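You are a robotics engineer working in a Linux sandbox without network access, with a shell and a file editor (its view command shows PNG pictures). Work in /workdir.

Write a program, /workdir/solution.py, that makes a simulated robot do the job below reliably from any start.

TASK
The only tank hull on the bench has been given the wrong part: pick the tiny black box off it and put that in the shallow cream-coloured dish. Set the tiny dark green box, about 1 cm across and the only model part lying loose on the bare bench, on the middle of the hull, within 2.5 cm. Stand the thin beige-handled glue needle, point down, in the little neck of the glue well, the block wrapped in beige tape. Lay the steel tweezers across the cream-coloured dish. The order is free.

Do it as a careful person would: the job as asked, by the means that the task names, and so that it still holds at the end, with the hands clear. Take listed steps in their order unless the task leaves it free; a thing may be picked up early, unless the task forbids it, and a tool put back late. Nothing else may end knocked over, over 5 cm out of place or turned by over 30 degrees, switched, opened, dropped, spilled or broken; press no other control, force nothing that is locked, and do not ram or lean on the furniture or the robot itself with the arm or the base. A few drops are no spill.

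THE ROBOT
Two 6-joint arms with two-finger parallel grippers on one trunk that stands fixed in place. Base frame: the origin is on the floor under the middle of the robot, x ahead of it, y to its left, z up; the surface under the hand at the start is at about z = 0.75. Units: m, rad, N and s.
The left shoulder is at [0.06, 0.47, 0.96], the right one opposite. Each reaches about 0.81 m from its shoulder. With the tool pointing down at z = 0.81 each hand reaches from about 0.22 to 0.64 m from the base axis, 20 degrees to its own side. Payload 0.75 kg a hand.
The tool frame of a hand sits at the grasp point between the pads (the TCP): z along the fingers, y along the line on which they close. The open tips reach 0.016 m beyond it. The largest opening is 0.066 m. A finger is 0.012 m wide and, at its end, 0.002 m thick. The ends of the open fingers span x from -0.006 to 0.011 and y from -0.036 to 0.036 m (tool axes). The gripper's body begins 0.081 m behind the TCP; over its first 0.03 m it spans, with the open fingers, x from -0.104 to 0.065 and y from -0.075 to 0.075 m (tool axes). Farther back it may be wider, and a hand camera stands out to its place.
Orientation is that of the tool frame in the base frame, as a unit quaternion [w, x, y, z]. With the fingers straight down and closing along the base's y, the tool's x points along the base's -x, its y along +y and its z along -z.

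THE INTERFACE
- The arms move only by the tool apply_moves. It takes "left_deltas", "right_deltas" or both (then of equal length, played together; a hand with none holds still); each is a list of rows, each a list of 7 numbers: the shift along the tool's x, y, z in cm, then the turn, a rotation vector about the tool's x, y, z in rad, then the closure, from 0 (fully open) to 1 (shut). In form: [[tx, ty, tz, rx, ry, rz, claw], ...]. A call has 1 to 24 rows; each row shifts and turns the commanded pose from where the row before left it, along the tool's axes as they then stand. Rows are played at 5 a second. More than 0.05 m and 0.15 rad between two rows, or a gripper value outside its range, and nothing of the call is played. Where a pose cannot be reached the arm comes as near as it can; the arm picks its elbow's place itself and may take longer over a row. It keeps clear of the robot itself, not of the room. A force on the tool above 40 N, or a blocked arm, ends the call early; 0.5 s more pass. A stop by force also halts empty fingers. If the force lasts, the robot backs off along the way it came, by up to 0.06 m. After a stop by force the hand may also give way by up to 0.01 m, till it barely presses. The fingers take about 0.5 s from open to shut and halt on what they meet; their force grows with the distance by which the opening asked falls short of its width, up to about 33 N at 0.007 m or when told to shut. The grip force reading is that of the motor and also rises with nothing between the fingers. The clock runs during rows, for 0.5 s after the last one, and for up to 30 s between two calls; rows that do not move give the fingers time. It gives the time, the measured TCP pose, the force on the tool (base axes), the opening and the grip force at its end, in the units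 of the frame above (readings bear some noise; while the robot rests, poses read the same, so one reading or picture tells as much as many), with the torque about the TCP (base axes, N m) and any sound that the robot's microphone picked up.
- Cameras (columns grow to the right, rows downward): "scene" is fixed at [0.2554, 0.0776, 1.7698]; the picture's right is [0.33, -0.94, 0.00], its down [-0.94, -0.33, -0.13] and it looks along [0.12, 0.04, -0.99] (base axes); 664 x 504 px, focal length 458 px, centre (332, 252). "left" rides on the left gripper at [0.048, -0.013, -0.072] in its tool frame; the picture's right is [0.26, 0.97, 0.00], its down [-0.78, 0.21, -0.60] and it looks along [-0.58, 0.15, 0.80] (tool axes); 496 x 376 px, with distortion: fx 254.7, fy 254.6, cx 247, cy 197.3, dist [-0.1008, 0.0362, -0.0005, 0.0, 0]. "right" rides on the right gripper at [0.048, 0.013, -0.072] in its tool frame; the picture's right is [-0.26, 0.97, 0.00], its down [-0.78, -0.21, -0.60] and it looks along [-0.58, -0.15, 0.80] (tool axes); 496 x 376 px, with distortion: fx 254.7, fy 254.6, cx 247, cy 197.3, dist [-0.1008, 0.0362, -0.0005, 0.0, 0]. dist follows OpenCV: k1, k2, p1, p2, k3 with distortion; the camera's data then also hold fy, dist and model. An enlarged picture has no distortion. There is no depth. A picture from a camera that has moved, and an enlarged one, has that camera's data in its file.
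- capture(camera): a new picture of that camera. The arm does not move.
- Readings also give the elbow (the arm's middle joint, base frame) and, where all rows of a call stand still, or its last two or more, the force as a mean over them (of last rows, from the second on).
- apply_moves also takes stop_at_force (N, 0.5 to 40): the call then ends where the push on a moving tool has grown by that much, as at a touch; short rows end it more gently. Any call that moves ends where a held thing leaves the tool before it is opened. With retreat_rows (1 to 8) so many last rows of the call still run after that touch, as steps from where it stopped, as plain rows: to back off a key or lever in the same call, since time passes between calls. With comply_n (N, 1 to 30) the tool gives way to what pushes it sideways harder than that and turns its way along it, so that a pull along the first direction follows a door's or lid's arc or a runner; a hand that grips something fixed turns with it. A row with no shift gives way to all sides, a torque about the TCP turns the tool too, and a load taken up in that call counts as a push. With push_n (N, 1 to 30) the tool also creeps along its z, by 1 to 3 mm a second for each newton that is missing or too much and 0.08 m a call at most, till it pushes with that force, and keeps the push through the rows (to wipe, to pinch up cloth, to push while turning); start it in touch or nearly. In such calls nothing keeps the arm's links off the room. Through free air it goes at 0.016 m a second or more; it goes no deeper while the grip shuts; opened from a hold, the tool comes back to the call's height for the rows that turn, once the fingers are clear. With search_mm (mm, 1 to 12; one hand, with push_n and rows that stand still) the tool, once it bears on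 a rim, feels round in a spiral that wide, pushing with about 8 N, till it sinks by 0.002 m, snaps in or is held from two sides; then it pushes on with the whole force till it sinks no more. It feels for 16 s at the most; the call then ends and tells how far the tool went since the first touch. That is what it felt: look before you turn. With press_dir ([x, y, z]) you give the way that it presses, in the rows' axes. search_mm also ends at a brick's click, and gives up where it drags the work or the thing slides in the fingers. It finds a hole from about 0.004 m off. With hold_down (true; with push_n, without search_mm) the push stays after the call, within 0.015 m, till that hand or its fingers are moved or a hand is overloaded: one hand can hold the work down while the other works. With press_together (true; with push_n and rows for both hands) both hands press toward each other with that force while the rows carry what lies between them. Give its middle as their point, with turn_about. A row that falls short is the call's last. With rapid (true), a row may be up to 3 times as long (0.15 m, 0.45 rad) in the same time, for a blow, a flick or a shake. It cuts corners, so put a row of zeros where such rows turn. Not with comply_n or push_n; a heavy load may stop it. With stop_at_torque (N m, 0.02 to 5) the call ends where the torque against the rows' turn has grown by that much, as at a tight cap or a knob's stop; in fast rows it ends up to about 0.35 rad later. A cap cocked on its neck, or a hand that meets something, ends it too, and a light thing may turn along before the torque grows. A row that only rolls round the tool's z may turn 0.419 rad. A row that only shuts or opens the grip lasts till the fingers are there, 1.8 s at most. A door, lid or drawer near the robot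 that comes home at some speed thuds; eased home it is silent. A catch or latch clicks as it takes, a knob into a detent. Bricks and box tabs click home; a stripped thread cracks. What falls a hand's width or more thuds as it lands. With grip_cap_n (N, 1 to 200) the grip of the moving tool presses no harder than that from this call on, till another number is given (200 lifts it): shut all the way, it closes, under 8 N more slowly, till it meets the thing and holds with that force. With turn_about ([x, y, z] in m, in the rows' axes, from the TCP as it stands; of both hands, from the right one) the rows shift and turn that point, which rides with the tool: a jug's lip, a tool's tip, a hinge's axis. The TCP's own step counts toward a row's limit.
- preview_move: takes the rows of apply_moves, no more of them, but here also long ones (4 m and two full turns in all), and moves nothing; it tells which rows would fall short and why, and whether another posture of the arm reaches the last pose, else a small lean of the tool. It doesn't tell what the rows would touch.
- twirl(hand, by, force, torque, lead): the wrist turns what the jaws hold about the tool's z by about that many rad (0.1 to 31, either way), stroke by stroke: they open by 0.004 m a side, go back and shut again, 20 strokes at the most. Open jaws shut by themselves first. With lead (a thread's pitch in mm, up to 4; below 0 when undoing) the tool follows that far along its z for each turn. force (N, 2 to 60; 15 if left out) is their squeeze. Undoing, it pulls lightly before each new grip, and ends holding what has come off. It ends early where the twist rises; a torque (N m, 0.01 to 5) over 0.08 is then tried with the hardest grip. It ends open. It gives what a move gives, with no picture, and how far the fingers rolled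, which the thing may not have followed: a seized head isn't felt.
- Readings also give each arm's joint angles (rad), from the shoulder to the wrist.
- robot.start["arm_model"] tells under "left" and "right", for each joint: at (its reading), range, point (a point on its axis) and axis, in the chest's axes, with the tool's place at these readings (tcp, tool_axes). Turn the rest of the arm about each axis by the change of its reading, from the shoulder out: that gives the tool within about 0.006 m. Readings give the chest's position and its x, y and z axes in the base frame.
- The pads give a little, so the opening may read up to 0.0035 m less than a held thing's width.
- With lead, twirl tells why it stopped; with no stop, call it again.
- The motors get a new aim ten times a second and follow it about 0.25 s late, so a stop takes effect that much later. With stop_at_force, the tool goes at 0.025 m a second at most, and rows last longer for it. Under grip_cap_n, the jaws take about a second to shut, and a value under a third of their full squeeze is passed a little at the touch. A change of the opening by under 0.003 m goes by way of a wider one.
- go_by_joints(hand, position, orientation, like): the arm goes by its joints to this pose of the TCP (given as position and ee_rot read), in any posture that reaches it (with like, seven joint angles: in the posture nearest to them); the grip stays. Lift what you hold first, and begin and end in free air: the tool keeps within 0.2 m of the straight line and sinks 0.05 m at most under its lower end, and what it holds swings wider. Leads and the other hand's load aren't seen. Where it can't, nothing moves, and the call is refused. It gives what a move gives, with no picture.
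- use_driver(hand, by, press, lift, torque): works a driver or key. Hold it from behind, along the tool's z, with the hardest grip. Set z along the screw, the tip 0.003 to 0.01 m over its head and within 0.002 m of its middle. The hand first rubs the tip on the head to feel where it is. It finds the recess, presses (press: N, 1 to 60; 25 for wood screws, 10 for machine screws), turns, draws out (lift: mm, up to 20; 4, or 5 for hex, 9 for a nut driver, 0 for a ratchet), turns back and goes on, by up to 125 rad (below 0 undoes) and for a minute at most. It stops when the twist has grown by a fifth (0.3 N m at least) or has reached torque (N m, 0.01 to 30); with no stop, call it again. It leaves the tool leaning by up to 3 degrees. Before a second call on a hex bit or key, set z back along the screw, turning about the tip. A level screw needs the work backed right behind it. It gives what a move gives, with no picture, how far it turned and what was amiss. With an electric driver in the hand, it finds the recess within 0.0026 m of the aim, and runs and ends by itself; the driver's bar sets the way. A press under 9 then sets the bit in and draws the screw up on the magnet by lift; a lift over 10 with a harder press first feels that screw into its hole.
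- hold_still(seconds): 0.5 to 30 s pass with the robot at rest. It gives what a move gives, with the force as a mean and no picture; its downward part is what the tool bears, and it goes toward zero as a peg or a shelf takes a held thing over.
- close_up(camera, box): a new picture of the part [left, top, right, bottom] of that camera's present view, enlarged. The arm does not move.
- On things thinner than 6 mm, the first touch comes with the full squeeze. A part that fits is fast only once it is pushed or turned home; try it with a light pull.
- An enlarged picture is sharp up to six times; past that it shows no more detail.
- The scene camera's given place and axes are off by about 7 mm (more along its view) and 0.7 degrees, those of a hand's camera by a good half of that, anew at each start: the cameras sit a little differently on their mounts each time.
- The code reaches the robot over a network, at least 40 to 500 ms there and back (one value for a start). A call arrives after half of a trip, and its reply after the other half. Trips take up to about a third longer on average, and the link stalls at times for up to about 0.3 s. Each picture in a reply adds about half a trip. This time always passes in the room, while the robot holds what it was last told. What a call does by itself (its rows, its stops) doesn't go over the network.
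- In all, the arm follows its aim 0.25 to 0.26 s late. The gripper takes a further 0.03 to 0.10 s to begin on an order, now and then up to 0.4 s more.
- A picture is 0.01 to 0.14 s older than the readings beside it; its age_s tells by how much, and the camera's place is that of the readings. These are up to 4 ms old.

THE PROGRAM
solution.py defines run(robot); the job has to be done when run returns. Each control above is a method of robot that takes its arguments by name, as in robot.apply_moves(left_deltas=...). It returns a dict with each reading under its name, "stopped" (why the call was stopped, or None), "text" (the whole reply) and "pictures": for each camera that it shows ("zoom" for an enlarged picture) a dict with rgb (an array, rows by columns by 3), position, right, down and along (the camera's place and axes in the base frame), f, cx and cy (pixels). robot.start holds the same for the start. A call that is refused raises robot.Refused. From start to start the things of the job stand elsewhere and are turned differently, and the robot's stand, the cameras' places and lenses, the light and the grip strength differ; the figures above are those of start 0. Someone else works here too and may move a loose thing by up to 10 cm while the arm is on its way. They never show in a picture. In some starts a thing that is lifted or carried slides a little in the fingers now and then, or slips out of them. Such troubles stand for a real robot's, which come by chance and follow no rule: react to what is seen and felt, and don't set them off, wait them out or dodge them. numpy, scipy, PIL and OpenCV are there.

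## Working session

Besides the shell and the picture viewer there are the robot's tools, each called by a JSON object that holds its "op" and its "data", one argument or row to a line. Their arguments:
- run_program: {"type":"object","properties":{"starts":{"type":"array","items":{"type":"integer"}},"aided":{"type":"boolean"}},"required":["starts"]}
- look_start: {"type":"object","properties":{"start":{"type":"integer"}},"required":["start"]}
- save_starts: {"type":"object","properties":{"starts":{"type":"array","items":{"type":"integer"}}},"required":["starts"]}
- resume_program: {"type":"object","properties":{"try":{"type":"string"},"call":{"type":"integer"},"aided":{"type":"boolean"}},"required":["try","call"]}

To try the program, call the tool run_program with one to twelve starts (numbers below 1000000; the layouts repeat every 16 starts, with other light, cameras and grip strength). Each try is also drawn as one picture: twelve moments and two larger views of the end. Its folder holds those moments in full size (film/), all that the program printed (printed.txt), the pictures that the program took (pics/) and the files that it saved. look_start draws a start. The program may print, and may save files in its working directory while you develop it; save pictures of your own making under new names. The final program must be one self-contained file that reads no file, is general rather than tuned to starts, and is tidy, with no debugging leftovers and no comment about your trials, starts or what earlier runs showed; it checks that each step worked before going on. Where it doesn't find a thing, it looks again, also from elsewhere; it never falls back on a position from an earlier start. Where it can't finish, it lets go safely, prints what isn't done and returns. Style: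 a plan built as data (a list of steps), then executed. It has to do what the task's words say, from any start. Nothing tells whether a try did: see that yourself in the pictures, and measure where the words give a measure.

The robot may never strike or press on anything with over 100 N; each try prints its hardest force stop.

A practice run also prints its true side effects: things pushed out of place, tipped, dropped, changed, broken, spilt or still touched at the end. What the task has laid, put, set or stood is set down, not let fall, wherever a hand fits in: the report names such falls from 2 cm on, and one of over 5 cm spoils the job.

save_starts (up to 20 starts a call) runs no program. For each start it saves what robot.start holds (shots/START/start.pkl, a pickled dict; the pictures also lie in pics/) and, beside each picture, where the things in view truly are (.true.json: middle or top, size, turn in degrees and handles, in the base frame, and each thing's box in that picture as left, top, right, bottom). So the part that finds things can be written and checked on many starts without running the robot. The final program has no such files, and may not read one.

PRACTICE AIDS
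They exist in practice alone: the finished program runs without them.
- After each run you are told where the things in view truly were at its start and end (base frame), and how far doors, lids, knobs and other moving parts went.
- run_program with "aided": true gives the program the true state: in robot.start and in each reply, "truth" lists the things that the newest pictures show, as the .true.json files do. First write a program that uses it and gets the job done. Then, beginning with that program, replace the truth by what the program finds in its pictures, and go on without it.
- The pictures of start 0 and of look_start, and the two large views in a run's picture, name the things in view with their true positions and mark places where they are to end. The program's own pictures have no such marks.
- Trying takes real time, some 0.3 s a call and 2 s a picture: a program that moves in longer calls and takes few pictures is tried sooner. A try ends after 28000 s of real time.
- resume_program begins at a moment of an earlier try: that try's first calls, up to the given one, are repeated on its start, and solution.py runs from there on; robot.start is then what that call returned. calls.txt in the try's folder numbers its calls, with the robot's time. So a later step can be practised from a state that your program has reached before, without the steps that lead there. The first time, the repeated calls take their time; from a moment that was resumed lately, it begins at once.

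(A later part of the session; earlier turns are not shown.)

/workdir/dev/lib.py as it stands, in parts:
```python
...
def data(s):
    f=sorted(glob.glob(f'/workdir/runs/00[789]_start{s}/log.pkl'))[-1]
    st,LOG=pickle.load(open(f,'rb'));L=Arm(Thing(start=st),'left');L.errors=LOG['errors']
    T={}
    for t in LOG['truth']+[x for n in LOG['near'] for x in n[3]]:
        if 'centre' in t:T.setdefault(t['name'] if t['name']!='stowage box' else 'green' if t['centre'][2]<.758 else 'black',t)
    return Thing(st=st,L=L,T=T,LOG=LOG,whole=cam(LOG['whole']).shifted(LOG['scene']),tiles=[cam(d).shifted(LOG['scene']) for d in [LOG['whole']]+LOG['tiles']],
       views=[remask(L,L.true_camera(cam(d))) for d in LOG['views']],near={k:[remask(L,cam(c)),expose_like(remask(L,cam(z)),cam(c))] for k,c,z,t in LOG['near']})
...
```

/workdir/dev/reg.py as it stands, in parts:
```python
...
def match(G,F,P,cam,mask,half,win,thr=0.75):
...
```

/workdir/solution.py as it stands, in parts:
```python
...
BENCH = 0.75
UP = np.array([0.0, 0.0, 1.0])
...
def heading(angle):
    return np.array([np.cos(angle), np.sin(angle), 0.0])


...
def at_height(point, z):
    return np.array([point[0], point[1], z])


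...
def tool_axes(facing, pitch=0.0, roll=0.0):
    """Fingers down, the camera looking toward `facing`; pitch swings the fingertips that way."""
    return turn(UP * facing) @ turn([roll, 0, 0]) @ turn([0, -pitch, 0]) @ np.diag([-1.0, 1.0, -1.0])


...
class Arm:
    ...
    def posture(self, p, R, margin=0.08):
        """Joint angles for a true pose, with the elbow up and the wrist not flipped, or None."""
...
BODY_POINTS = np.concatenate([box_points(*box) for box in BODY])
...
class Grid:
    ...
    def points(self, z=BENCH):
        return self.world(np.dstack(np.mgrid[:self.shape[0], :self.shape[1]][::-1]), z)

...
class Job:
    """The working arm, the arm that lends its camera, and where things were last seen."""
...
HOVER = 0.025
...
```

{"op": "run_program", "data": {
  "starts": [136,152,105,100,102,101,103,106,107,108]
}}

```text
start 136: the program ran to its end; ended at 517 s after 303 calls; force stops 0; side effects: none; picture: runs/035_start136/film.png
truly, at the start (base frame, m): glue needle middle [0.32, 0.136, 0.752], turned 0.0 degrees; taped glue well middle [0.327, 0.0, 0.769], turned -90.0 degrees; stowage box middle [0.43, 0.17, 0.765], turned -90.0 degrees; dish flaps top [0.634, 0.259, 0.751], turned 117.0 degrees; glue-stained reject hull middle [0.43, 0.17, 0.759], turned 0.0 degrees; steel tweezers middle [0.646, 0.118, 0.754], turned -125.0 degrees; taped flap dish middle [0.634, 0.259, 0.756], turned 117.0 degrees; lid middle [0.474, -0.002, 0.868], turned 70.0 degrees; lid middle [0.5, 0.05, 0.878], turned -134.0 degrees; glue bottle middle [0.474, -0.002, 0.811], turned 70.0 degrees; glue remover bottle middle [0.5, 0.05, 0.816], turned -134.0 degrees; black dipping cap middle [0.274, 0.023, 0.754], turned -90.0 degrees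; hatch cover middle [0.383, -0.066, 0.752], turned -90.0 degrees; hatch cover middle [0.395, -0.06, 0.752], turned -50.0 degrees; hatch cover middle [0.404, -0.069, 0.755], turned -20.0 degrees; hatch cover middle [0.387, -0.082, 0.755], turned 110.0 degrees
truly, at the end (base frame, m): glue needle middle [0.326, 0.0, 0.788], turned 109.0 degrees; taped glue well middle [0.327, 0.0, 0.769], turned -90.0 degrees; dish flaps top [0.633, 0.261, 0.751], turned 117.0 degrees; stowage box middle [0.432, 0.172, 0.765], turned -89.0 degrees; glue-stained reject hull middle [0.434, 0.169, 0.759], turned 0.0 degrees; steel tweezers middle [0.629, 0.265, 0.767], turned -180.0 degrees; taped flap dish middle [0.633, 0.261, 0.756], turned 117.0 degrees; counting scale middle [0.31, -0.68, 0.759], turned -87.0 degrees; reject bin middle [0.555, -0.47, 0.813], turned -90.0 degrees; counting scale tare button middle [0.227, -0.739, 0.769], slid to -0.0 (shut 0.0, open 0.002); hatch dish middle [0.286, -0.221, 0.757], turned -90.0 degrees; masking tape middle [0.605, -0.32, 0.762], turned -90.0 degrees
truly, parts that move: dial turns from 0 (shut) to 355 (open) degrees: 0 at the start, 0 to 0 on the way, 0 at the end; tweezer arm turns from 0 (shut) to 6 (open) degrees: -0 at the start, -0 to 6.1 on the way, -0 at the end; drying fan vanes turns from 0 (shut) to 180 (open) degrees: 0 at the start, 0 to 0 on the way, 0 at the end; counting scale tare button slides from 0 (shut) to 2 (open) mm: -0 at the start, -0 to -0 on the way, -0 at the end
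Trouble: the fingers do not hold the tweezers

start 152: the program ran to its end; ended at 455 s after 279 calls; force stops 0; side effects: none; picture: runs/035_start152/film.png
truly, at the start (base frame, m): glue needle middle [0.32, 0.136, 0.752], turned 0.0 degrees; taped glue well middle [0.327, 0.0, 0.769], turned -90.0 degrees; stowage box middle [0.43, 0.17, 0.765], turned -90.0 degrees; dish flaps top [0.634, 0.259, 0.751], turned 117.0 degrees; glue-stained reject hull middle [0.43, 0.17, 0.759], turned 0.0 degrees; steel tweezers middle [0.646, 0.118, 0.754], turned -125.0 degrees; taped flap dish middle [0.634, 0.259, 0.756], turned 117.0 degrees; lid middle [0.474, -0.002, 0.868], turned 70.0 degrees; lid middle [0.5, 0.05, 0.878], turned -134.0 degrees; glue bottle middle [0.474, -0.002, 0.811], turned 70.0 degrees; glue remover bottle middle [0.5, 0.05, 0.816], turned -134.0 degrees; hatch cover middle [0.383, -0.066, 0.752], turned -90.0 degrees; hatch cover middle [0.395, -0.06, 0.752], turned -50.0 degrees; hatch cover middle [0.404, -0.069, 0.755], turned -20.0 degrees; black dipping cap middle [0.274, 0.023, 0.754], turned -90.0 degrees; hatch cover middle [0.387, -0.082, 0.755], turned 110.0 degrees
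truly, at the end (base frame, m): glue needle middle [0.323, 0.002, 0.788], turned 62.0 degrees; taped glue well middle [0.327, 0.0, 0.769], turned -90.0 degrees; dish flaps top [0.632, 0.257, 0.751], turned 117.0 degrees; stowage box middle [0.428, 0.169, 0.765], turned 90.0 degrees; glue-stained reject hull middle [0.431, 0.169, 0.759], turned 0.0 degrees; steel tweezers middle [0.635, 0.253, 0.767], turned -15.0 degrees; taped flap dish middle [0.632, 0.257, 0.756], turned 117.0 degrees; counting scale middle [0.31, -0.68, 0.759], turned -87.0 degrees; reject bin middle [0.555, -0.47, 0.813], turned -90.0 degrees; counting scale tare button middle [0.227, -0.739, 0.769], slid to -0.0 (shut 0.0, open 0.002); hatch dish middle [0.286, -0.221, 0.757], turned -90.0 degrees; masking tape middle [0.605, -0.32, 0.762], turned -90.0 degrees; dial middle [0.59, 0.71, 0.798], turned to 0.0 degrees (shut 0.0, open 355.0)
truly, parts that move: dial turns from 0 (shut) to 355 (open) degrees: 0 at the start, 0 to 0 on the way, 0 at the end; tweezer arm turns from 0 (shut) to 6 (open) degrees: -0 at the start, -0 to 6.1 on the way, -0 at the end; counting scale tare button slides from 0 (shut) to 2 (open) mm: -0 at the start, -0 to -0 on the way, -0 at the end

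start 105: the program ran to its end; ended at 559 s after 318 calls; force stops 0; side effects: none; picture: runs/035_start105/film.png
truly, at the start (base frame, m): glue needle middle [0.32, 0.136, 0.752], turned 0.0 degrees; taped glue well middle [0.356, 0.043, 0.769], turned 4.0 degrees; stowage box middle [0.43, 0.17, 0.765], turned -90.0 degrees; dish flaps top [0.475, 0.369, 0.751], turned -158.0 degrees; glue-stained reject hull middle [0.43, 0.17, 0.759], turned 0.0 degrees; steel tweezers middle [0.641, 0.094, 0.754], turned 14.0 degrees; taped flap dish middle [0.475, 0.369, 0.756], turned -158.0 degrees; lid middle [0.474, -0.002, 0.868], turned 70.0 degrees; lid middle [0.5, 0.05, 0.878], turned -134.0 degrees; black dipping cap middle [0.274, 0.023, 0.754], turned -90.0 degrees; hook dish middle [0.261, -0.063, 0.757], turned -90.0 degrees; glue bottle middle [0.474, -0.002, 0.811], turned 70.0 degrees; glue remover bottle middle [0.5, 0.05, 0.816], turned -134.0 degrees; wheel dish middle [0.407, -0.079, 0.757], turned -90.0 degrees; spare wheel middle [0.423, -0.055, 0.753], turned -90.0 degrees; plate dish middle [0.33, -0.134, 0.757], turned -90.0 degrees
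truly, at the end (base frame, m): glue needle middle [0.346, 0.042, 0.788], turned 23.0 degrees; taped glue well middle [0.356, 0.043, 0.769], turned 4.0 degrees; stowage box middle [0.453, 0.368, 0.753], turned 164.0 degrees; dish flaps top [0.474, 0.365, 0.751], turned -159.0 degrees; stowage box middle [0.439, 0.169, 0.765], turned -91.0 degrees; glue-stained reject hull middle [0.439, 0.169, 0.759], turned 0.0 degrees; steel tweezers middle [0.701, 0.101, 0.754], turned 35.0 degrees; taped flap dish middle [0.474, 0.365, 0.756], turned -159.0 degrees; counting scale middle [0.31, -0.68, 0.759], turned -87.0 degrees; reject bin middle [0.555, -0.47, 0.813], turned -90.0 degrees; counting scale tare button middle [0.227, -0.739, 0.769], slid to -0.0 (shut 0.0, open 0.002); hatch dish middle [0.286, -0.221, 0.757], turned -90.0 degrees; masking tape middle [0.605, -0.32, 0.762], turned -90.0 degrees
truly, parts that move: tweezer arm turns from 0 (shut) to 6 (open) degrees: -0 at the start, -0 to -0 on the way, -0 at the end; drying fan vanes turns from 0 (shut) to 180 (open) degrees: 0 at the start, 0 to 0 on the way, 0 at the end; dial turns from 0 (shut) to 355 (open) degrees: 0 at the start, 0 to 0 on the way, 0 at the end; counting scale tare button slides from 0 (shut) to 2 (open) mm: -0 at the start, -0 to -0 on the way, -0 at the end
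Trouble: the fingers do not hold the tweezers
Trouble: there is no room for the hand at [0.692 0.103 0.75 ]
Trouble: there is no room for the hand at [0.692 0.103 0.75 ]
Trouble: there is no room for the hand at [0.692 0.103 0.75 ]
Trouble: there is no room for the hand at [0.692 0.103 0.75 ]
Trouble: there is no room for the hand at [0.692 0.103 0.75 ]
Not done: lay the tweezers across the dish

start 100: the program ran to its end; ended at 489 s after 270 calls; force stops 0; side effects: none; picture: runs/035_start100/film.png
truly, at the start (base frame, m): glue needle middle [0.32, 0.136, 0.752], turned 0.0 degrees; taped glue well middle [0.327, 0.0, 0.769], turned -90.0 degrees; stowage box middle [0.43, 0.17, 0.765], turned -90.0 degrees; dish flaps top [0.553, 0.357, 0.751], turned -123.0 degrees; stowage box middle [0.316, 0.278, 0.751], turned -37.0 degrees; glue-stained reject hull middle [0.43, 0.17, 0.759], turned 0.0 degrees; steel tweezers middle [0.656, 0.238, 0.754], turned -97.0 degrees; taped flap dish middle [0.553, 0.357, 0.756], turned -123.0 degrees; lid middle [0.474, -0.002, 0.868], turned 70.0 degrees; black dipping cap middle [0.274, 0.023, 0.754], turned -90.0 degrees; lid middle [0.5, 0.05, 0.878], turned -134.0 degrees; hook dish middle [0.261, -0.062, 0.757], turned -90.0 degrees; glue bottle middle [0.474, -0.002, 0.811], turned 70.0 degrees; hatch cover middle [0.383, -0.066, 0.752], turned -90.0 degrees; glue remover bottle middle [0.5, 0.05, 0.816], turned -134.0 degrees; wheel dish middle [0.407, -0.079, 0.757], turned -90.0 degrees
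truly, at the end (base frame, m): glue needle middle [0.321, 0.005, 0.789], turned 112.0 degrees; taped glue well middle [0.327, 0.0, 0.769], turned -90.0 degrees; dish flaps top [0.553, 0.354, 0.751], turned -123.0 degrees; stowage box middle [0.433, 0.168, 0.765], turned 90.0 degrees; glue-stained reject hull middle [0.433, 0.167, 0.759], turned 0.0 degrees; steel tweezers middle [0.557, 0.353, 0.766], turned 121.0 degrees; taped flap dish middle [0.553, 0.354, 0.756], turned -123.0 degrees; counting scale middle [0.31, -0.68, 0.759], turned -87.0 degrees; reject bin middle [0.555, -0.47, 0.813], turned -90.0 degrees; counting scale tare button middle [0.227, -0.739, 0.769], slid to -0.0 (shut 0.0, open 0.002); hatch dish middle [0.286, -0.22, 0.757], turned -90.0 degrees; masking tape middle [0.605, -0.32, 0.762], turned -90.0 degrees; dial middle [0.59, 0.71, 0.798], turned to 0.0 degrees (shut 0.0, open 355.0)
truly, parts that move: dial turns from 0 (shut) to 355 (open) degrees: 0 at the start, 0 to 0 on the way, 0 at the end; tweezer arm turns from 0 (shut) to 6 (open) degrees: -0 at the start, -0 to 6.1 on the way, -0 at the end; counting scale tare button slides from 0 (shut) to 2 (open) mm: -0 at the start, -0 to -0 on the way, -0 at the end

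start 102: the program ran to its end; ended at 400 s after 243 calls; force stops 0; side effects: none; picture: runs/035_start102/film.png
truly, at the start (base frame, m): glue needle middle [0.32, 0.136, 0.752], turned 0.0 degrees; taped glue well middle [0.327, 0.0, 0.769], turned -90.0 degrees; stowage box middle [0.43, 0.17, 0.765], turned -90.0 degrees; dish flaps top [0.5, 0.289, 0.751], turned -61.0 degrees; stowage box middle [0.331, 0.209, 0.751], turned 127.0 degrees; glue-stained reject hull middle [0.43, 0.17, 0.759], turned 0.0 degrees; steel tweezers middle [0.478, 0.12, 0.754], turned -177.0 degrees; taped flap dish middle [0.5, 0.289, 0.756], turned -61.0 degrees; lid middle [0.474, -0.002, 0.868], turned 70.0 degrees; lid middle [0.5, 0.05, 0.878], turned -134.0 degrees; glue bottle middle [0.474, -0.002, 0.811], turned 70.0 degrees; hatch cover middle [0.383, -0.066, 0.752], turned -90.0 degrees; hatch cover middle [0.395, -0.06, 0.752], turned -50.0 degrees; hatch cover middle [0.387, -0.082, 0.755], turned 110.0 degrees; hatch cover middle [0.404, -0.069, 0.755], turned -20.0 degrees; wheel dish middle [0.407, -0.079, 0.757], turned -90.0 degrees
truly, at the end (base frame, m): glue needle middle [0.322, 0.008, 0.788], turned 67.0 degrees; taped glue well middle [0.327, 0.0, 0.769], turned -90.0 degrees; stowage box middle [0.485, 0.268, 0.753], turned -15.0 degrees; dish flaps top [0.502, 0.289, 0.751], turned -61.0 degrees; stowage box middle [0.433, 0.17, 0.765], turned -91.0 degrees; glue-stained reject hull middle [0.434, 0.17, 0.759], turned 0.0 degrees; steel tweezers middle [0.502, 0.293, 0.767], turned 120.0 degrees; taped flap dish middle [0.502, 0.289, 0.756], turned -61.0 degrees; counting scale middle [0.31, -0.68, 0.759], turned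 -87.0 degrees; reject bin middle [0.555, -0.47, 0.813], turned -90.0 degrees; counting scale tare button middle [0.227, -0.739, 0.769], slid to -0.0 (shut 0.0, open 0.002); hatch dish middle [0.286, -0.221, 0.757], turned -90.0 degrees; masking tape middle [0.605, -0.32, 0.762], turned -90.0 degrees
truly, parts that move: dial turns from 0 (shut) to 355 (open) degrees: 0 at the start, 0 to 0 on the way, 0 at the end; tweezer arm turns from 0 (shut) to 6 (open) degrees: -0 at the start, -0 to 6.1 on the way, -0 at the end; counting scale tare button slides from 0 (shut) to 2 (open) mm: -0 at the start, -0 to -0 on the way, -0 at the end

start 101: the program ran to its end; ended at 558 s after 300 calls; force stops 0; side effects: none; picture: runs/035_start101/film.png
truly, at the start (base frame, m): glue needle middle [0.32, 0.136, 0.752], turned 0.0 degrees; taped glue well middle [0.327, 0.0, 0.769], turned -90.0 degrees; stowage box middle [0.43, 0.17, 0.765], turned -90.0 degrees; dish flaps top [0.557, 0.276, 0.751], turned 151.0 degrees; glue-stained reject hull middle [0.43, 0.17, 0.759], turned 0.0 degrees; steel tweezers middle [0.443, 0.113, 0.754], turned 175.0 degrees; taped flap dish middle [0.557, 0.276, 0.756], turned 151.0 degrees; lid middle [0.474, -0.002, 0.868], turned 70.0 degrees; lid middle [0.5, 0.05, 0.878], turned -134.0 degrees; glue bottle middle [0.474, -0.002, 0.811], turned 70.0 degrees; hatch cover middle [0.383, -0.066, 0.752], turned -90.0 degrees; hatch cover middle [0.395, -0.06, 0.752], turned -50.0 degrees; hatch cover middle [0.387, -0.082, 0.755], turned 110.0 degrees; hatch cover middle [0.404, -0.069, 0.755], turned -20.0 degrees; wheel dish middle [0.407, -0.079, 0.757], turned -90.0 degrees; hatch cover middle [0.396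, -0.092, 0.755], turned -80.0 degrees
truly, at the end (base frame, m): glue needle middle [0.33, 0.005, 0.788], turned 68.0 degrees; taped glue well middle [0.327, 0.0, 0.769], turned -90.0 degrees; dish flaps top [0.557, 0.276, 0.751], turned 151.0 degrees; stowage box middle [0.424, 0.174, 0.765], turned 90.0 degrees; glue-stained reject hull middle [0.426, 0.17, 0.759], turned 0.0 degrees; steel tweezers middle [0.557, 0.282, 0.767], turned 121.0 degrees; taped flap dish middle [0.557, 0.276, 0.756], turned 151.0 degrees; counting scale middle [0.31, -0.68, 0.759], turned -87.0 degrees; reject bin middle [0.555, -0.47, 0.813], turned -90.0 degrees; counting scale tare button middle [0.227, -0.739, 0.769], slid to -0.0 (shut 0.0, open 0.002); hatch dish middle [0.286, -0.221, 0.757], turned -90.0 degrees; masking tape middle [0.605, -0.32, 0.762], turned -90.0 degrees
truly, parts that move: tweezer arm turns from 0 (shut) to 6 (open) degrees: -0 at the start, -0 to 6.1 on the way, -0 at the end; dial turns from 0 (shut) to 355 (open) degrees: 0 at the start, 0 to 0 on the way, 0 at the end; drying fan vanes turns from 0 (shut) to 180 (open) degrees: 0 at the start, 0 to 0 on the way, 0 at the end; drying fan speed dial turns from 0 (shut) to 120 (open) degrees: 0 at the start, 0 to 0 on the way, 0 at the end; counting scale tare button slides from 0 (shut) to 2 (open) mm: -0 at the start, -0 to -0 on the way, -0 at the end
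Trouble: the fingers do not hold the tweezers

start 103: the program ran to its end; ended at 564 s after 312 calls; force stops 0; side effects: none; picture: runs/035_start103/film.png
truly, at the start (base frame, m): glue needle middle [0.32, 0.136, 0.752], turned 0.0 degrees; taped glue well middle [0.327, 0.0, 0.769], turned -90.0 degrees; stowage box middle [0.43, 0.17, 0.765], turned -90.0 degrees; dish flaps top [0.623, 0.279, 0.751], turned -75.0 degrees; stowage box middle [0.352, 0.291, 0.751], turned -105.0 degrees; glue-stained reject hull middle [0.43, 0.17, 0.759], turned 0.0 degrees; steel tweezers middle [0.647, 0.142, 0.754], turned 149.0 degrees; taped flap dish middle [0.623, 0.279, 0.756], turned -75.0 degrees; lid middle [0.474, -0.002, 0.868], turned 70.0 degrees; lid middle [0.5, 0.05, 0.878], turned -134.0 degrees; glue bottle middle [0.474, -0.002, 0.811], turned 70.0 degrees; glue remover bottle middle [0.5, 0.05, 0.816], turned -134.0 degrees; hatch cover middle [0.383, -0.066, 0.752], turned -90.0 degrees; hatch cover middle [0.395, -0.06, 0.752], turned -50.0 degrees; hatch cover middle [0.404, -0.069, 0.755], turned -20.0 degrees; black dipping cap middle [0.274, 0.023, 0.754], turned -90.0 degrees
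truly, at the end (base frame, m): glue needle middle [0.321, 0.004, 0.789], turned 22.0 degrees; taped glue well middle [0.327, 0.0, 0.769], turned -90.0 degrees; dish flaps top [0.623, 0.278, 0.751], turned -75.0 degrees; stowage box middle [0.423, 0.17, 0.765], turned -90.0 degrees; glue-stained reject hull middle [0.428, 0.17, 0.759], turned 0.0 degrees; steel tweezers middle [0.623, 0.281, 0.767], turned 149.0 degrees; taped flap dish middle [0.623, 0.278, 0.756], turned -75.0 degrees; counting scale middle [0.31, -0.68, 0.759], turned -87.0 degrees; counting scale tare button middle [0.227, -0.739, 0.769], slid to -0.0 (shut 0.0, open 0.002); reject bin middle [0.555, -0.47, 0.813], turned -90.0 degrees; hatch dish middle [0.286, -0.22, 0.757], turned -90.0 degrees; masking tape middle [0.605, -0.32, 0.762], turned -90.0 degrees
truly, parts that move: dial turns from 0 (shut) to 355 (open) degrees: 0 at the start, 0 to 0 on the way, 0 at the end; tweezer arm turns from 0 (shut) to 6 (open) degrees: -0 at the start, -0 to 6.1 on the way, -0 at the end; counting scale tare button slides from 0 (shut) to 2 (open) mm: -0 at the start, -0 to -0 on the way, -0 at the end

start 106: the program ran to its end; ended at 477 s after 307 calls; force stops 0; side effects: none; picture: runs/035_start106/film.png
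truly, at the start (base frame, m): glue needle middle [0.32, 0.136, 0.752], turned 0.0 degrees; taped glue well middle [0.327, 0.0, 0.769], turned -90.0 degrees; stowage box middle [0.43, 0.17, 0.765], turned -90.0 degrees; dish flaps top [0.443, 0.328, 0.751], turned -104.0 degrees; stowage box middle [0.296, 0.323, 0.751], turned 108.0 degrees; glue-stained reject hull middle [0.43, 0.17, 0.759], turned 0.0 degrees; steel tweezers middle [0.646, 0.214, 0.754], turned -144.0 degrees; taped flap dish middle [0.443, 0.328, 0.756], turned -104.0 degrees; lid middle [0.474, -0.002, 0.868], turned 70.0 degrees; lid middle [0.5, 0.05, 0.878], turned -134.0 degrees; black dipping cap middle [0.274, 0.023, 0.754], turned -90.0 degrees; hook dish middle [0.261, -0.063, 0.757], turned -90.0 degrees; glue bottle middle [0.474, -0.002, 0.811], turned 70.0 degrees; glue remover bottle middle [0.5, 0.05, 0.816], turned -134.0 degrees; wheel dish middle [0.407, -0.079, 0.757], turned -90.0 degrees; spare wheel middle [0.423, -0.055, 0.753], turned -90.0 degrees
truly, at the end (base frame, m): glue needle middle [0.329, 0.008, 0.789], turned 23.0 degrees; taped glue well middle [0.327, 0.0, 0.769], turned -90.0 degrees; stowage box middle [0.426, 0.31, 0.753], turned 164.0 degrees; dish flaps top [0.443, 0.323, 0.751], turned -104.0 degrees; stowage box middle [0.437, 0.17, 0.765], turned -91.0 degrees; glue-stained reject hull middle [0.434, 0.167, 0.759], turned 0.0 degrees; steel tweezers middle [0.448, 0.317, 0.767], turned -14.0 degrees; taped flap dish middle [0.443, 0.323, 0.756], turned -104.0 degrees; counting scale middle [0.31, -0.68, 0.759], turned -87.0 degrees; counting scale tare button middle [0.227, -0.739, 0.769], slid to -0.0 (shut 0.0, open 0.002); reject bin middle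 [0.555, -0.47, 0.813], turned -90.0 degrees; hatch dish middle [0.286, -0.221, 0.757], turned -90.0 degrees; masking tape middle [0.605, -0.32, 0.762], turned -90.0 degrees
truly, parts that move: counting scale tare button slides from 0 (shut) to 2 (open) mm: -0 at the start, -0 to -0 on the way, -0 at the end; tweezer arm turns from 0 (shut) to 6 (open) degrees: -0 at the start, -0 to 6.1 on the way, -0 at the end; dial turns from 0 (shut) to 355 (open) degrees: 0 at the start, 0 to 0 on the way, 0 at the end

start 107: the program ran to its end; ended at 478 s after 276 calls; force stops 0; side effects: none; picture: runs/035_start107/film.png
truly, at the start (base frame, m): taped glue well middle [0.327, 0.0, 0.769], turned -90.0 degrees; stowage box middle [0.43, 0.17, 0.765], turned -90.0 degrees; dish flaps top [0.58, 0.332, 0.751], turned 19.0 degrees; stowage box middle [0.36, 0.241, 0.751], turned -142.0 degrees; glue-stained reject hull middle [0.43, 0.17, 0.759], turned 0.0 degrees; steel tweezers middle [0.574, 0.136, 0.754], turned 84.0 degrees; taped flap dish middle [0.58, 0.332, 0.756], turned 19.0 degrees; lid middle [0.474, -0.002, 0.868], turned 70.0 degrees; lid middle [0.5, 0.05, 0.878], turned -134.0 degrees; glue bottle middle [0.474, -0.002, 0.811], turned 70.0 degrees; glue remover bottle middle [0.5, 0.05, 0.816], turned -134.0 degrees; black dipping cap middle [0.274, 0.023, 0.754], turned -90.0 degrees; hatch cover middle [0.383, -0.066, 0.752], turned -90.0 degrees; hatch cover middle [0.395, -0.06, 0.752], turned -50.0 degrees; hatch cover middle [0.404, -0.069, 0.755], turned -20.0 degrees; hatch cover middle [0.387, -0.082, 0.755], turned 110.0 degrees
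truly, at the end (base frame, m): glue needle middle [0.322, 0.007, 0.789], turned 23.0 degrees; taped glue well middle [0.327, 0.0, 0.769], turned -90.0 degrees; stowage box middle [0.603, 0.331, 0.753], turned 164.0 degrees; dish flaps top [0.58, 0.329, 0.751], turned 18.0 degrees; stowage box middle [0.436, 0.17, 0.765], turned -91.0 degrees; glue-stained reject hull middle [0.436, 0.168, 0.759], turned 0.0 degrees; steel tweezers middle [0.577, 0.329, 0.767], turned -105.0 degrees; taped flap dish middle [0.58, 0.329, 0.756], turned 18.0 degrees; counting scale middle [0.31, -0.68, 0.759], turned -87.0 degrees; counting scale tare button middle [0.227, -0.739, 0.769], slid to -0.0 (shut 0.0, open 0.002); reject bin middle [0.555, -0.47, 0.813], turned -90.0 degrees; hatch dish middle [0.286, -0.22, 0.757], turned -90.0 degrees; dial middle [0.59, 0.71, 0.798], turned to 0.0 degrees (shut 0.0, open 355.0); masking tape middle [0.605, -0.32, 0.762], turned -90.0 degrees
truly, parts that move: dial turns from 0 (shut) to 355 (open) degrees: 0 at the start, 0 to 0 on the way, 0 at the end; tweezer arm turns from 0 (shut) to 6 (open) degrees: -0 at the start, -0 to 6.1 on the way, -0 at the end; counting scale tare button slides from 0 (shut) to 2 (open) mm: -0 at the start, -0 to -0 on the way, -0 at the end

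start 108: the program ran to its end; ended at 504 s after 256 calls; force stops 0; side effects: none; picture: runs/035_start108/film.png
truly, at the start (base frame, m): glue needle middle [0.32, 0.186, 0.752], turned 0.0 degrees; taped glue well middle [0.327, 0.05, 0.769], turned -90.0 degrees; stowage box middle [0.43, 0.22, 0.765], turned -90.0 degrees; dish flaps top [0.501, 0.368, 0.751], turned -19.0 degrees; glue-stained reject hull middle [0.43, 0.22, 0.759], turned 0.0 degrees; steel tweezers middle [0.419, 0.171, 0.754], turned -4.0 degrees; taped flap dish middle [0.501, 0.368, 0.756], turned -19.0 degrees; lid middle [0.474, 0.048, 0.868], turned 70.0 degrees; lid middle [0.5, 0.1, 0.878], turned -134.0 degrees; glue bottle middle [0.474, 0.048, 0.811], turned 70.0 degrees; hatch cover middle [0.387, -0.032, 0.755], turned 110.0 degrees; hatch cover middle [0.383, -0.016, 0.752], turned -90.0 degrees; hatch cover middle [0.395, -0.01, 0.752], turned -50.0 degrees; hatch cover middle [0.404, -0.019, 0.755], turned -20.0 degrees; spare wheel middle [0.387, -0.031, 0.753], turned -90.0 degrees; hatch cover middle [0.396, -0.041, 0.755], turned -80.0 degrees
truly, at the end (base frame, m): glue needle middle [0.322, 0.054, 0.788], turned 21.0 degrees; taped glue well middle [0.327, 0.05, 0.769], turned -90.0 degrees; dish flaps top [0.502, 0.37, 0.751], turned -19.0 degrees; stowage box middle [0.433, 0.217, 0.765], turned 89.0 degrees; glue-stained reject hull middle [0.434, 0.221, 0.759], turned 0.0 degrees; steel tweezers middle [0.499, 0.373, 0.767], turned 165.0 degrees; taped flap dish middle [0.502, 0.37, 0.756], turned -19.0 degrees; counting scale middle [0.31, -0.63, 0.759], turned -87.0 degrees; counting scale tare button middle [0.227, -0.689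, 0.769], slid to -0.0 (shut 0.0, open 0.002); reject bin middle [0.555, -0.42, 0.813], turned -90.0 degrees; hatch dish middle [0.286, -0.17, 0.757], turned -90.0 degrees; dial middle [0.59, 0.76, 0.798], turned to 0.0 degrees (shut 0.0, open 355.0); sponge middle [0.39, -0.86, 0.766]
truly, parts that move: tweezer arm turns from 0 (shut) to 6 (open) degrees: -0 at the start, -0 to 6.1 on the way, -0 at the end; dial turns from 0 (shut) to 355 (open) degrees: 0 at the start, 0 to 0 on the way, 0 at the end; counting scale tare button slides from 0 (shut) to 2 (open) mm: -0 at the start, -0 to -0 on the way, -0 at the end
```

```bash
cd /workdir; for s in 105 136 101; do echo "#### $s"; awk '/== tweezers/{p=1} /== needle/{p=0} p' runs/035_start$s/full.txt | grep -v "see \(hull\|dish\|well\|black\|green\|needle\)" | cut -c1-110 | head -24; done; cd dev; export OMP_NUM_THREADS=1; cat > /tmp/reach.py <<'E'
import sys; sys.path.insert(0,'/workdir/dev')
from lib import *
import solution as S
S.DEBUG=0
D=data(9);job=Job(Thing(start=D.st,Refused=KeyError));a=job.arm
print(a.chain.limits.round(2).tolist(),a.chain.span,a.chain.points.round(3))
sh=a.chain.points[0];f=np.radians(-30)
for pitch in (0,20,30,35,40,45,50):
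    R=tool_axes(f,np.radians(pitch));last=None
    for d in np.arange(0.55,0.85,0.002):
        p=at_height(sh+d*heading(f),BENCH);q=a.posture(p,R)
        if q is not None and a.posture(p+HOVER*UP,R) is not None:last=(round(d,3),q.round(2))
    print(pitch,last,'body',round((BODY_POINTS@R.T)[:,2].min()*1e3))
E
python3 /tmp/reach.py
```

```text
#### 105
== tweezers 1 255.1
  axes [ 14.  20. -25.] [24, 0, 16] 4.46
  see tweezers ([0.6309, 0.0966, 0.753], 14, 1.0, False)
  axes [-41.  35.   0.] [66, 0, 11] 1.98
  touch [2.1, 1.7, -0.7, -0.7] -0.7 [ 1.4 -0.2] [-9.4, 3.9, 6.2]
  skim [3.3, 3.6, 0.9, 0.4] [-18.6, 10.2, 5.7]
  gap 0.0362 0.1 [ 1.9 -0.5  2.6] [ 2.8 -0.4  0.7]
  skim [1.1, 0.3] [8.9, -4.6, 5.0]
  gap 0.0238 0.5 [ 4.3 -0.8  2.5] [-0.6 -0.6 -0.3]
  skim [0.0] [-7.1, 2.7, 4.9]
  gap 0.0148 0.7 [ 3.6 -1.5  2.2] [-0.4 -0.9 -0.1]
  skim [-0.1] [-7.4, 3.4, 4.7]
  gap 0.008 0.0 [ 3.2 -2.4  2.1] [-0.2 -0.5  0. ]
  skim [-0.1] [-7.4, 2.7, 3.5]
  lean -0.1 5.4
  gap 0.0004 2.0 [ 3.1 -2.9  2. ] [-1.  -1.2 -0.3]
Trouble: the fingers do not hold the tweezers
-- call 181
  see tweezers ([0.6918, 0.1028, 0.753], 35, 0.99, False)
== tweezers 2 333.0
Trouble: there is no room for the hand at [0.692 0.103 0.75 ]
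-- call 196
  see tweezers ([0.6919, 0.1029, 0.753], 35, 0.99, False)
== tweezers 3 357.0
#### 136
== tweezers 1 236.5
  axes [416.   0. -30.] [24, 0, 20] 4.41
  see tweezers ([0.6493, 0.1183, 0.753], 236, 0.99, False)
  axes [166. -30.   0.] [66, 0, 14] 2.46
  touch [5.0, 4.5, 4.5, 4.6, 5.1] 5.0 [ 3.7 -2.4] [2.5, -0.4, 6.4]
  touch [4.5, 4.5, 4.6, 4.5, 4.4] 4.4 [ 3.2 -0.9] [12.0, -6.3, 7.5]
  skim [0.3] [2.0, -1.0, 4.4]
  gap 0.0361 0.2 [-0.5 -0.1  7.2] [-1.1 -2.1 -0.5]
  skim [-0.2] [-1.4, 0.1, 5.5]
  gap 0.024 0.5 [-1.7 -2.2  6.7] [-0.9 -1.  -0. ]
  skim [-0.2] [-17.5, 11.9, 4.5]
  gap 0.0149 0.4 [-2.6 -3.2  6.7] [ 0.8  0.4 -0.3]
  skim [-0.5] [-1.7, 1.5, 4.1]
  gap 0.0094 0.2 [-1.9 -2.8  6.3] [-1.2  0.8 -2.3]
  skim [-2.8] [-12.8, 8.6, 4.0]
  lean -0.1 4.9
  gap 0.0005 33.1 [-3.1 -2.   4. ] [ 0.8 -0.1  0.1]
Trouble: the fingers do not hold the tweezers
-- call 188
  see tweezers ([0.672, 0.1074, 0.753], 171, 0.97, False)
== tweezers 2 338.3
  axes [351.  35.  -5.] [24, -20, 10] 2.02
  see tweezers ([0.6706, 0.1083, 0.753], 172, 0.97, False)
  axes [352.  35.  -5.] [24, -20, 10] 2.0
#### 101
== tweezers 1 270.1
  axes [355.  15.  -5.] [24, 0, 13] 0.44
  see tweezers ([0.4472, 0.1059, 0.753], 175, 0.97, False)
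  axes [355.  15.  -5.] [24, 0, 13] 0.44
  touch [2.5, 2.2, 2.3, 0.9, -0.0, -0.0] -0.0 [ 3.2 -3.1] [-12.4, 13.4, 12.1]
  touch [-0.0, -0.0] -0.0 [-0.2  0.9] [-2.7, 0.9, 9.1]
  skim [2.8, 1.4, 0.0] [3.3, -3.2, 6.6]
  gap 0.0149 0.0 [-0.1 -0.6  2.5] [ 0.2  1.3 -0.6]
  skim [-0.2] [1.6, -0.7, 6.8]
  gap 0.0074 0.2 [0.1 0.7 1.9] [ 0.1 -0.  -0.3]
  skim [-0.1] [1.9, -1.6, 5.9]
  lean -0.0 9.1
  gap 0.0001 0.4 [0.3 0.7 1.6] [ 0.1  0.2 -0.2]
Trouble: the fingers do not hold the tweezers
-- call 180
  see tweezers ([0.5096, 0.1206, 0.753], 171, 0.93, False)
== tweezers 2 346.6
  axes [351.  25.   0.] [24, -20, 4] 1.72
  see tweezers ([0.5135, 0.119, 0.753], 172, 0.92, False)
  axes [352.  40.   0.] [24, 0, 2] 1.78
  touch [0.2, 0.3, 0.3] 0.2 [ 1.7 -0.7] [-9.6, 8.5, 7.6]
  skim [2.0, 2.1, 0.8, 0.3] [-11.1, 11.4, 8.7]
  gap 0.0152 0.1 [ 0.2 -0.4  3.7] [ 0.2 -2.9  0.2]
  skim [0.5] [-4.5, 3.6, 6.2]
[[-3.05, 3.05], [-1.82, 1.22], [0.03, 3.11], [-3.05, 3.05], [-1.83, 2.2], [-3.05, 3.05]] 0.6058344220245078 [[0.06 0.47 0.91]
 [0.06 0.47 0.96]
 [0.09 0.47 1.26]
 [0.29 0.46 1.22]
 [0.39 0.46 1.2 ]
 [0.39 0.46 1.1 ]]
0 (np.float64(0.586), array([ 0.52,  1.14,  0.65,  0.  ,  1.35, -0.  ])) body 84
20 (np.float64(0.656), array([ 0.52,  1.13,  0.71,  0.  ,  0.95, -0.  ])) body 58
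30 (np.float64(0.686), array([ 0.52,  1.13,  0.76,  0.  ,  0.73, -0.  ])) body 42
35 (np.float64(0.7), array([ 0.52,  1.14,  0.78,  0.  ,  0.61, -0.  ])) body 33
40 (np.float64(0.71), array([ 0.52,  1.14,  0.83, -0.  ,  0.48, -0.  ])) body 24
45 (np.float64(0.718), array([ 0.52,  1.13,  0.88, -0.  ,  0.35, -0.  ])) body 16
50 None body 6
```

```bash
cd /workdir/dev; export OMP_NUM_THREADS=1; sed -i 's/q=a.posture(p,R)/q=a.posture(p,R,M)/; s/a.posture(p+HOVER\*UP,R)/a.posture(p+HOVER*UP,R,M)/; s/^for pitch in (0,20,30,35,40,45,50):/for M,pitch in itertools.product((.04,.025),(0,30,35,40,45,-30,-35)):/; s/R=tool_axes(f,np/R=tool_axes(f+np.pi*(pitch<0),np/' /tmp/reach.py; python3 /tmp/reach.py | tail -14; cd ..; python3 - <<'E'
import glob,re,numpy as np
for f in sorted(glob.glob('runs/0[23]*/full.txt')):
    last={};held=set()
    for l in open(f):
        m=re.match(r'  see (hull|dish|well|needle|tweezers|green box|black box) \(\[([-\d.]+), ([-\d.]+), ([-\d.]+)\], (-?\d+)',l)
        if m:
            n=m[1];p=np.array([float(m[i]) for i in (2,3,4)])
            if n in last and np.linalg.norm((p-last[n][0])[:2])>0.025 and abs(p[2]-last[n][0][2])<0.002: print(f[5:-9],n,last[n][0][:2].round(3),last[n][1],'->',p[:2].round(3),m[5],'moved %.3f'%np.linalg.norm(p-last[n][0]),'dist %.3f'%np.hypot(p[0]-.06,p[1]-.47))
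            last[n]=p,m[5]
E
```

```text
0 (np.float64(0.59), array([ 0.52,  1.17,  0.59,  0.  ,  1.38, -0.  ])) body 84
30 (np.float64(0.692), array([ 0.52,  1.17,  0.68,  0.  ,  0.77, -0.  ])) body 42
35 (np.float64(0.706), array([ 0.52,  1.18,  0.7 ,  0.  ,  0.65, -0.  ])) body 33
40 (np.float64(0.718), array([ 0.52,  1.18,  0.73, -0.  ,  0.53, -0.  ])) body 24
45 (np.float64(0.726), array([ 0.52,  1.17,  0.79, -0.  ,  0.39, -0.  ])) body 16
-30 None body 39
-35 None body 25
0 (np.float64(0.592), array([ 0.52,  1.19,  0.56,  0.  ,  1.4 , -0.  ])) body 84
30 (np.float64(0.694), array([ 0.52,  1.18,  0.65,  0.  ,  0.78, -0.  ])) body 42
35 (np.float64(0.708), array([ 0.52,  1.19,  0.68,  0.  ,  0.67, -0.  ])) body 33
40 (np.float64(0.72), array([ 0.52,  1.19,  0.71, -0.  ,  0.54, -0.  ])) body 24
45 (np.float64(0.73), array([ 0.52,  1.2 ,  0.75, -0.  ,  0.41, -0.  ])) body 16
-30 None body 39
-35 None body 25
021_start17 needle [0.325 0.11 ] 90 -> [0.297 0.126] 88 moved 0.032 dist 0.418
021_start22 black box [0.49  0.265] -16 -> [ 0.4   -0.071] -45 moved 0.348 dist 0.639
021_start22 black box [ 0.4   -0.071] -45 -> [0.49  0.265] -17 moved 0.349 dist 0.476
021_start22 black box [0.49  0.265] -17 -> [ 0.4   -0.071] -45 moved 0.349 dist 0.639
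021_start22 black box [ 0.4   -0.071] -45 -> [ 0.386 -0.094] -88 moved 0.026 dist 0.651
021_start22 black box [ 0.386 -0.094] -88 -> [0.517 0.264] -45 moved 0.381 dist 0.501
021_start22 black box [0.517 0.264] -45 -> [ 0.4   -0.071] -45 moved 0.355 dist 0.639
021_start25 tweezers [0.626 0.094] 13 -> [0.623 0.175] 196 moved 0.081 dist 0.636
022_start29 tweezers [0.628 0.093] 322 -> [0.62  0.176] 310 moved 0.083 dist 0.633
022_start31 needle [0.318 0.116] 90 -> [0.387 0.097] 91 moved 0.072 dist 0.496
022_start42 needle [0.322 0.116] 90 -> [0.377 0.166] 75 moved 0.074 dist 0.439
031_start52 tweezers [0.652 0.238] 263 -> [0.634 0.153] 292 moved 0.086 dist 0.655
032_start61 needle [0.314 0.112] 90 -> [0.255 0.158] 107 moved 0.075 dist 0.368
034_start120 tweezers [0.649 0.118] 236 -> [0.595 0.114] 284 moved 0.054 dist 0.642
034_start73 tweezers [0.631 0.098] 14 -> [0.578 0.104] 344 moved 0.054 dist 0.634
035_start101 tweezers [0.447 0.106] 175 -> [0.51  0.121] 171 moved 0.064 dist 0.569
035_start105 tweezers [0.631 0.097] 14 -> [0.692 0.103] 35 moved 0.061 dist 0.731
035_start136 tweezers [0.649 0.118] 236 -> [0.672 0.107] 171 moved 0.025 dist 0.711
```

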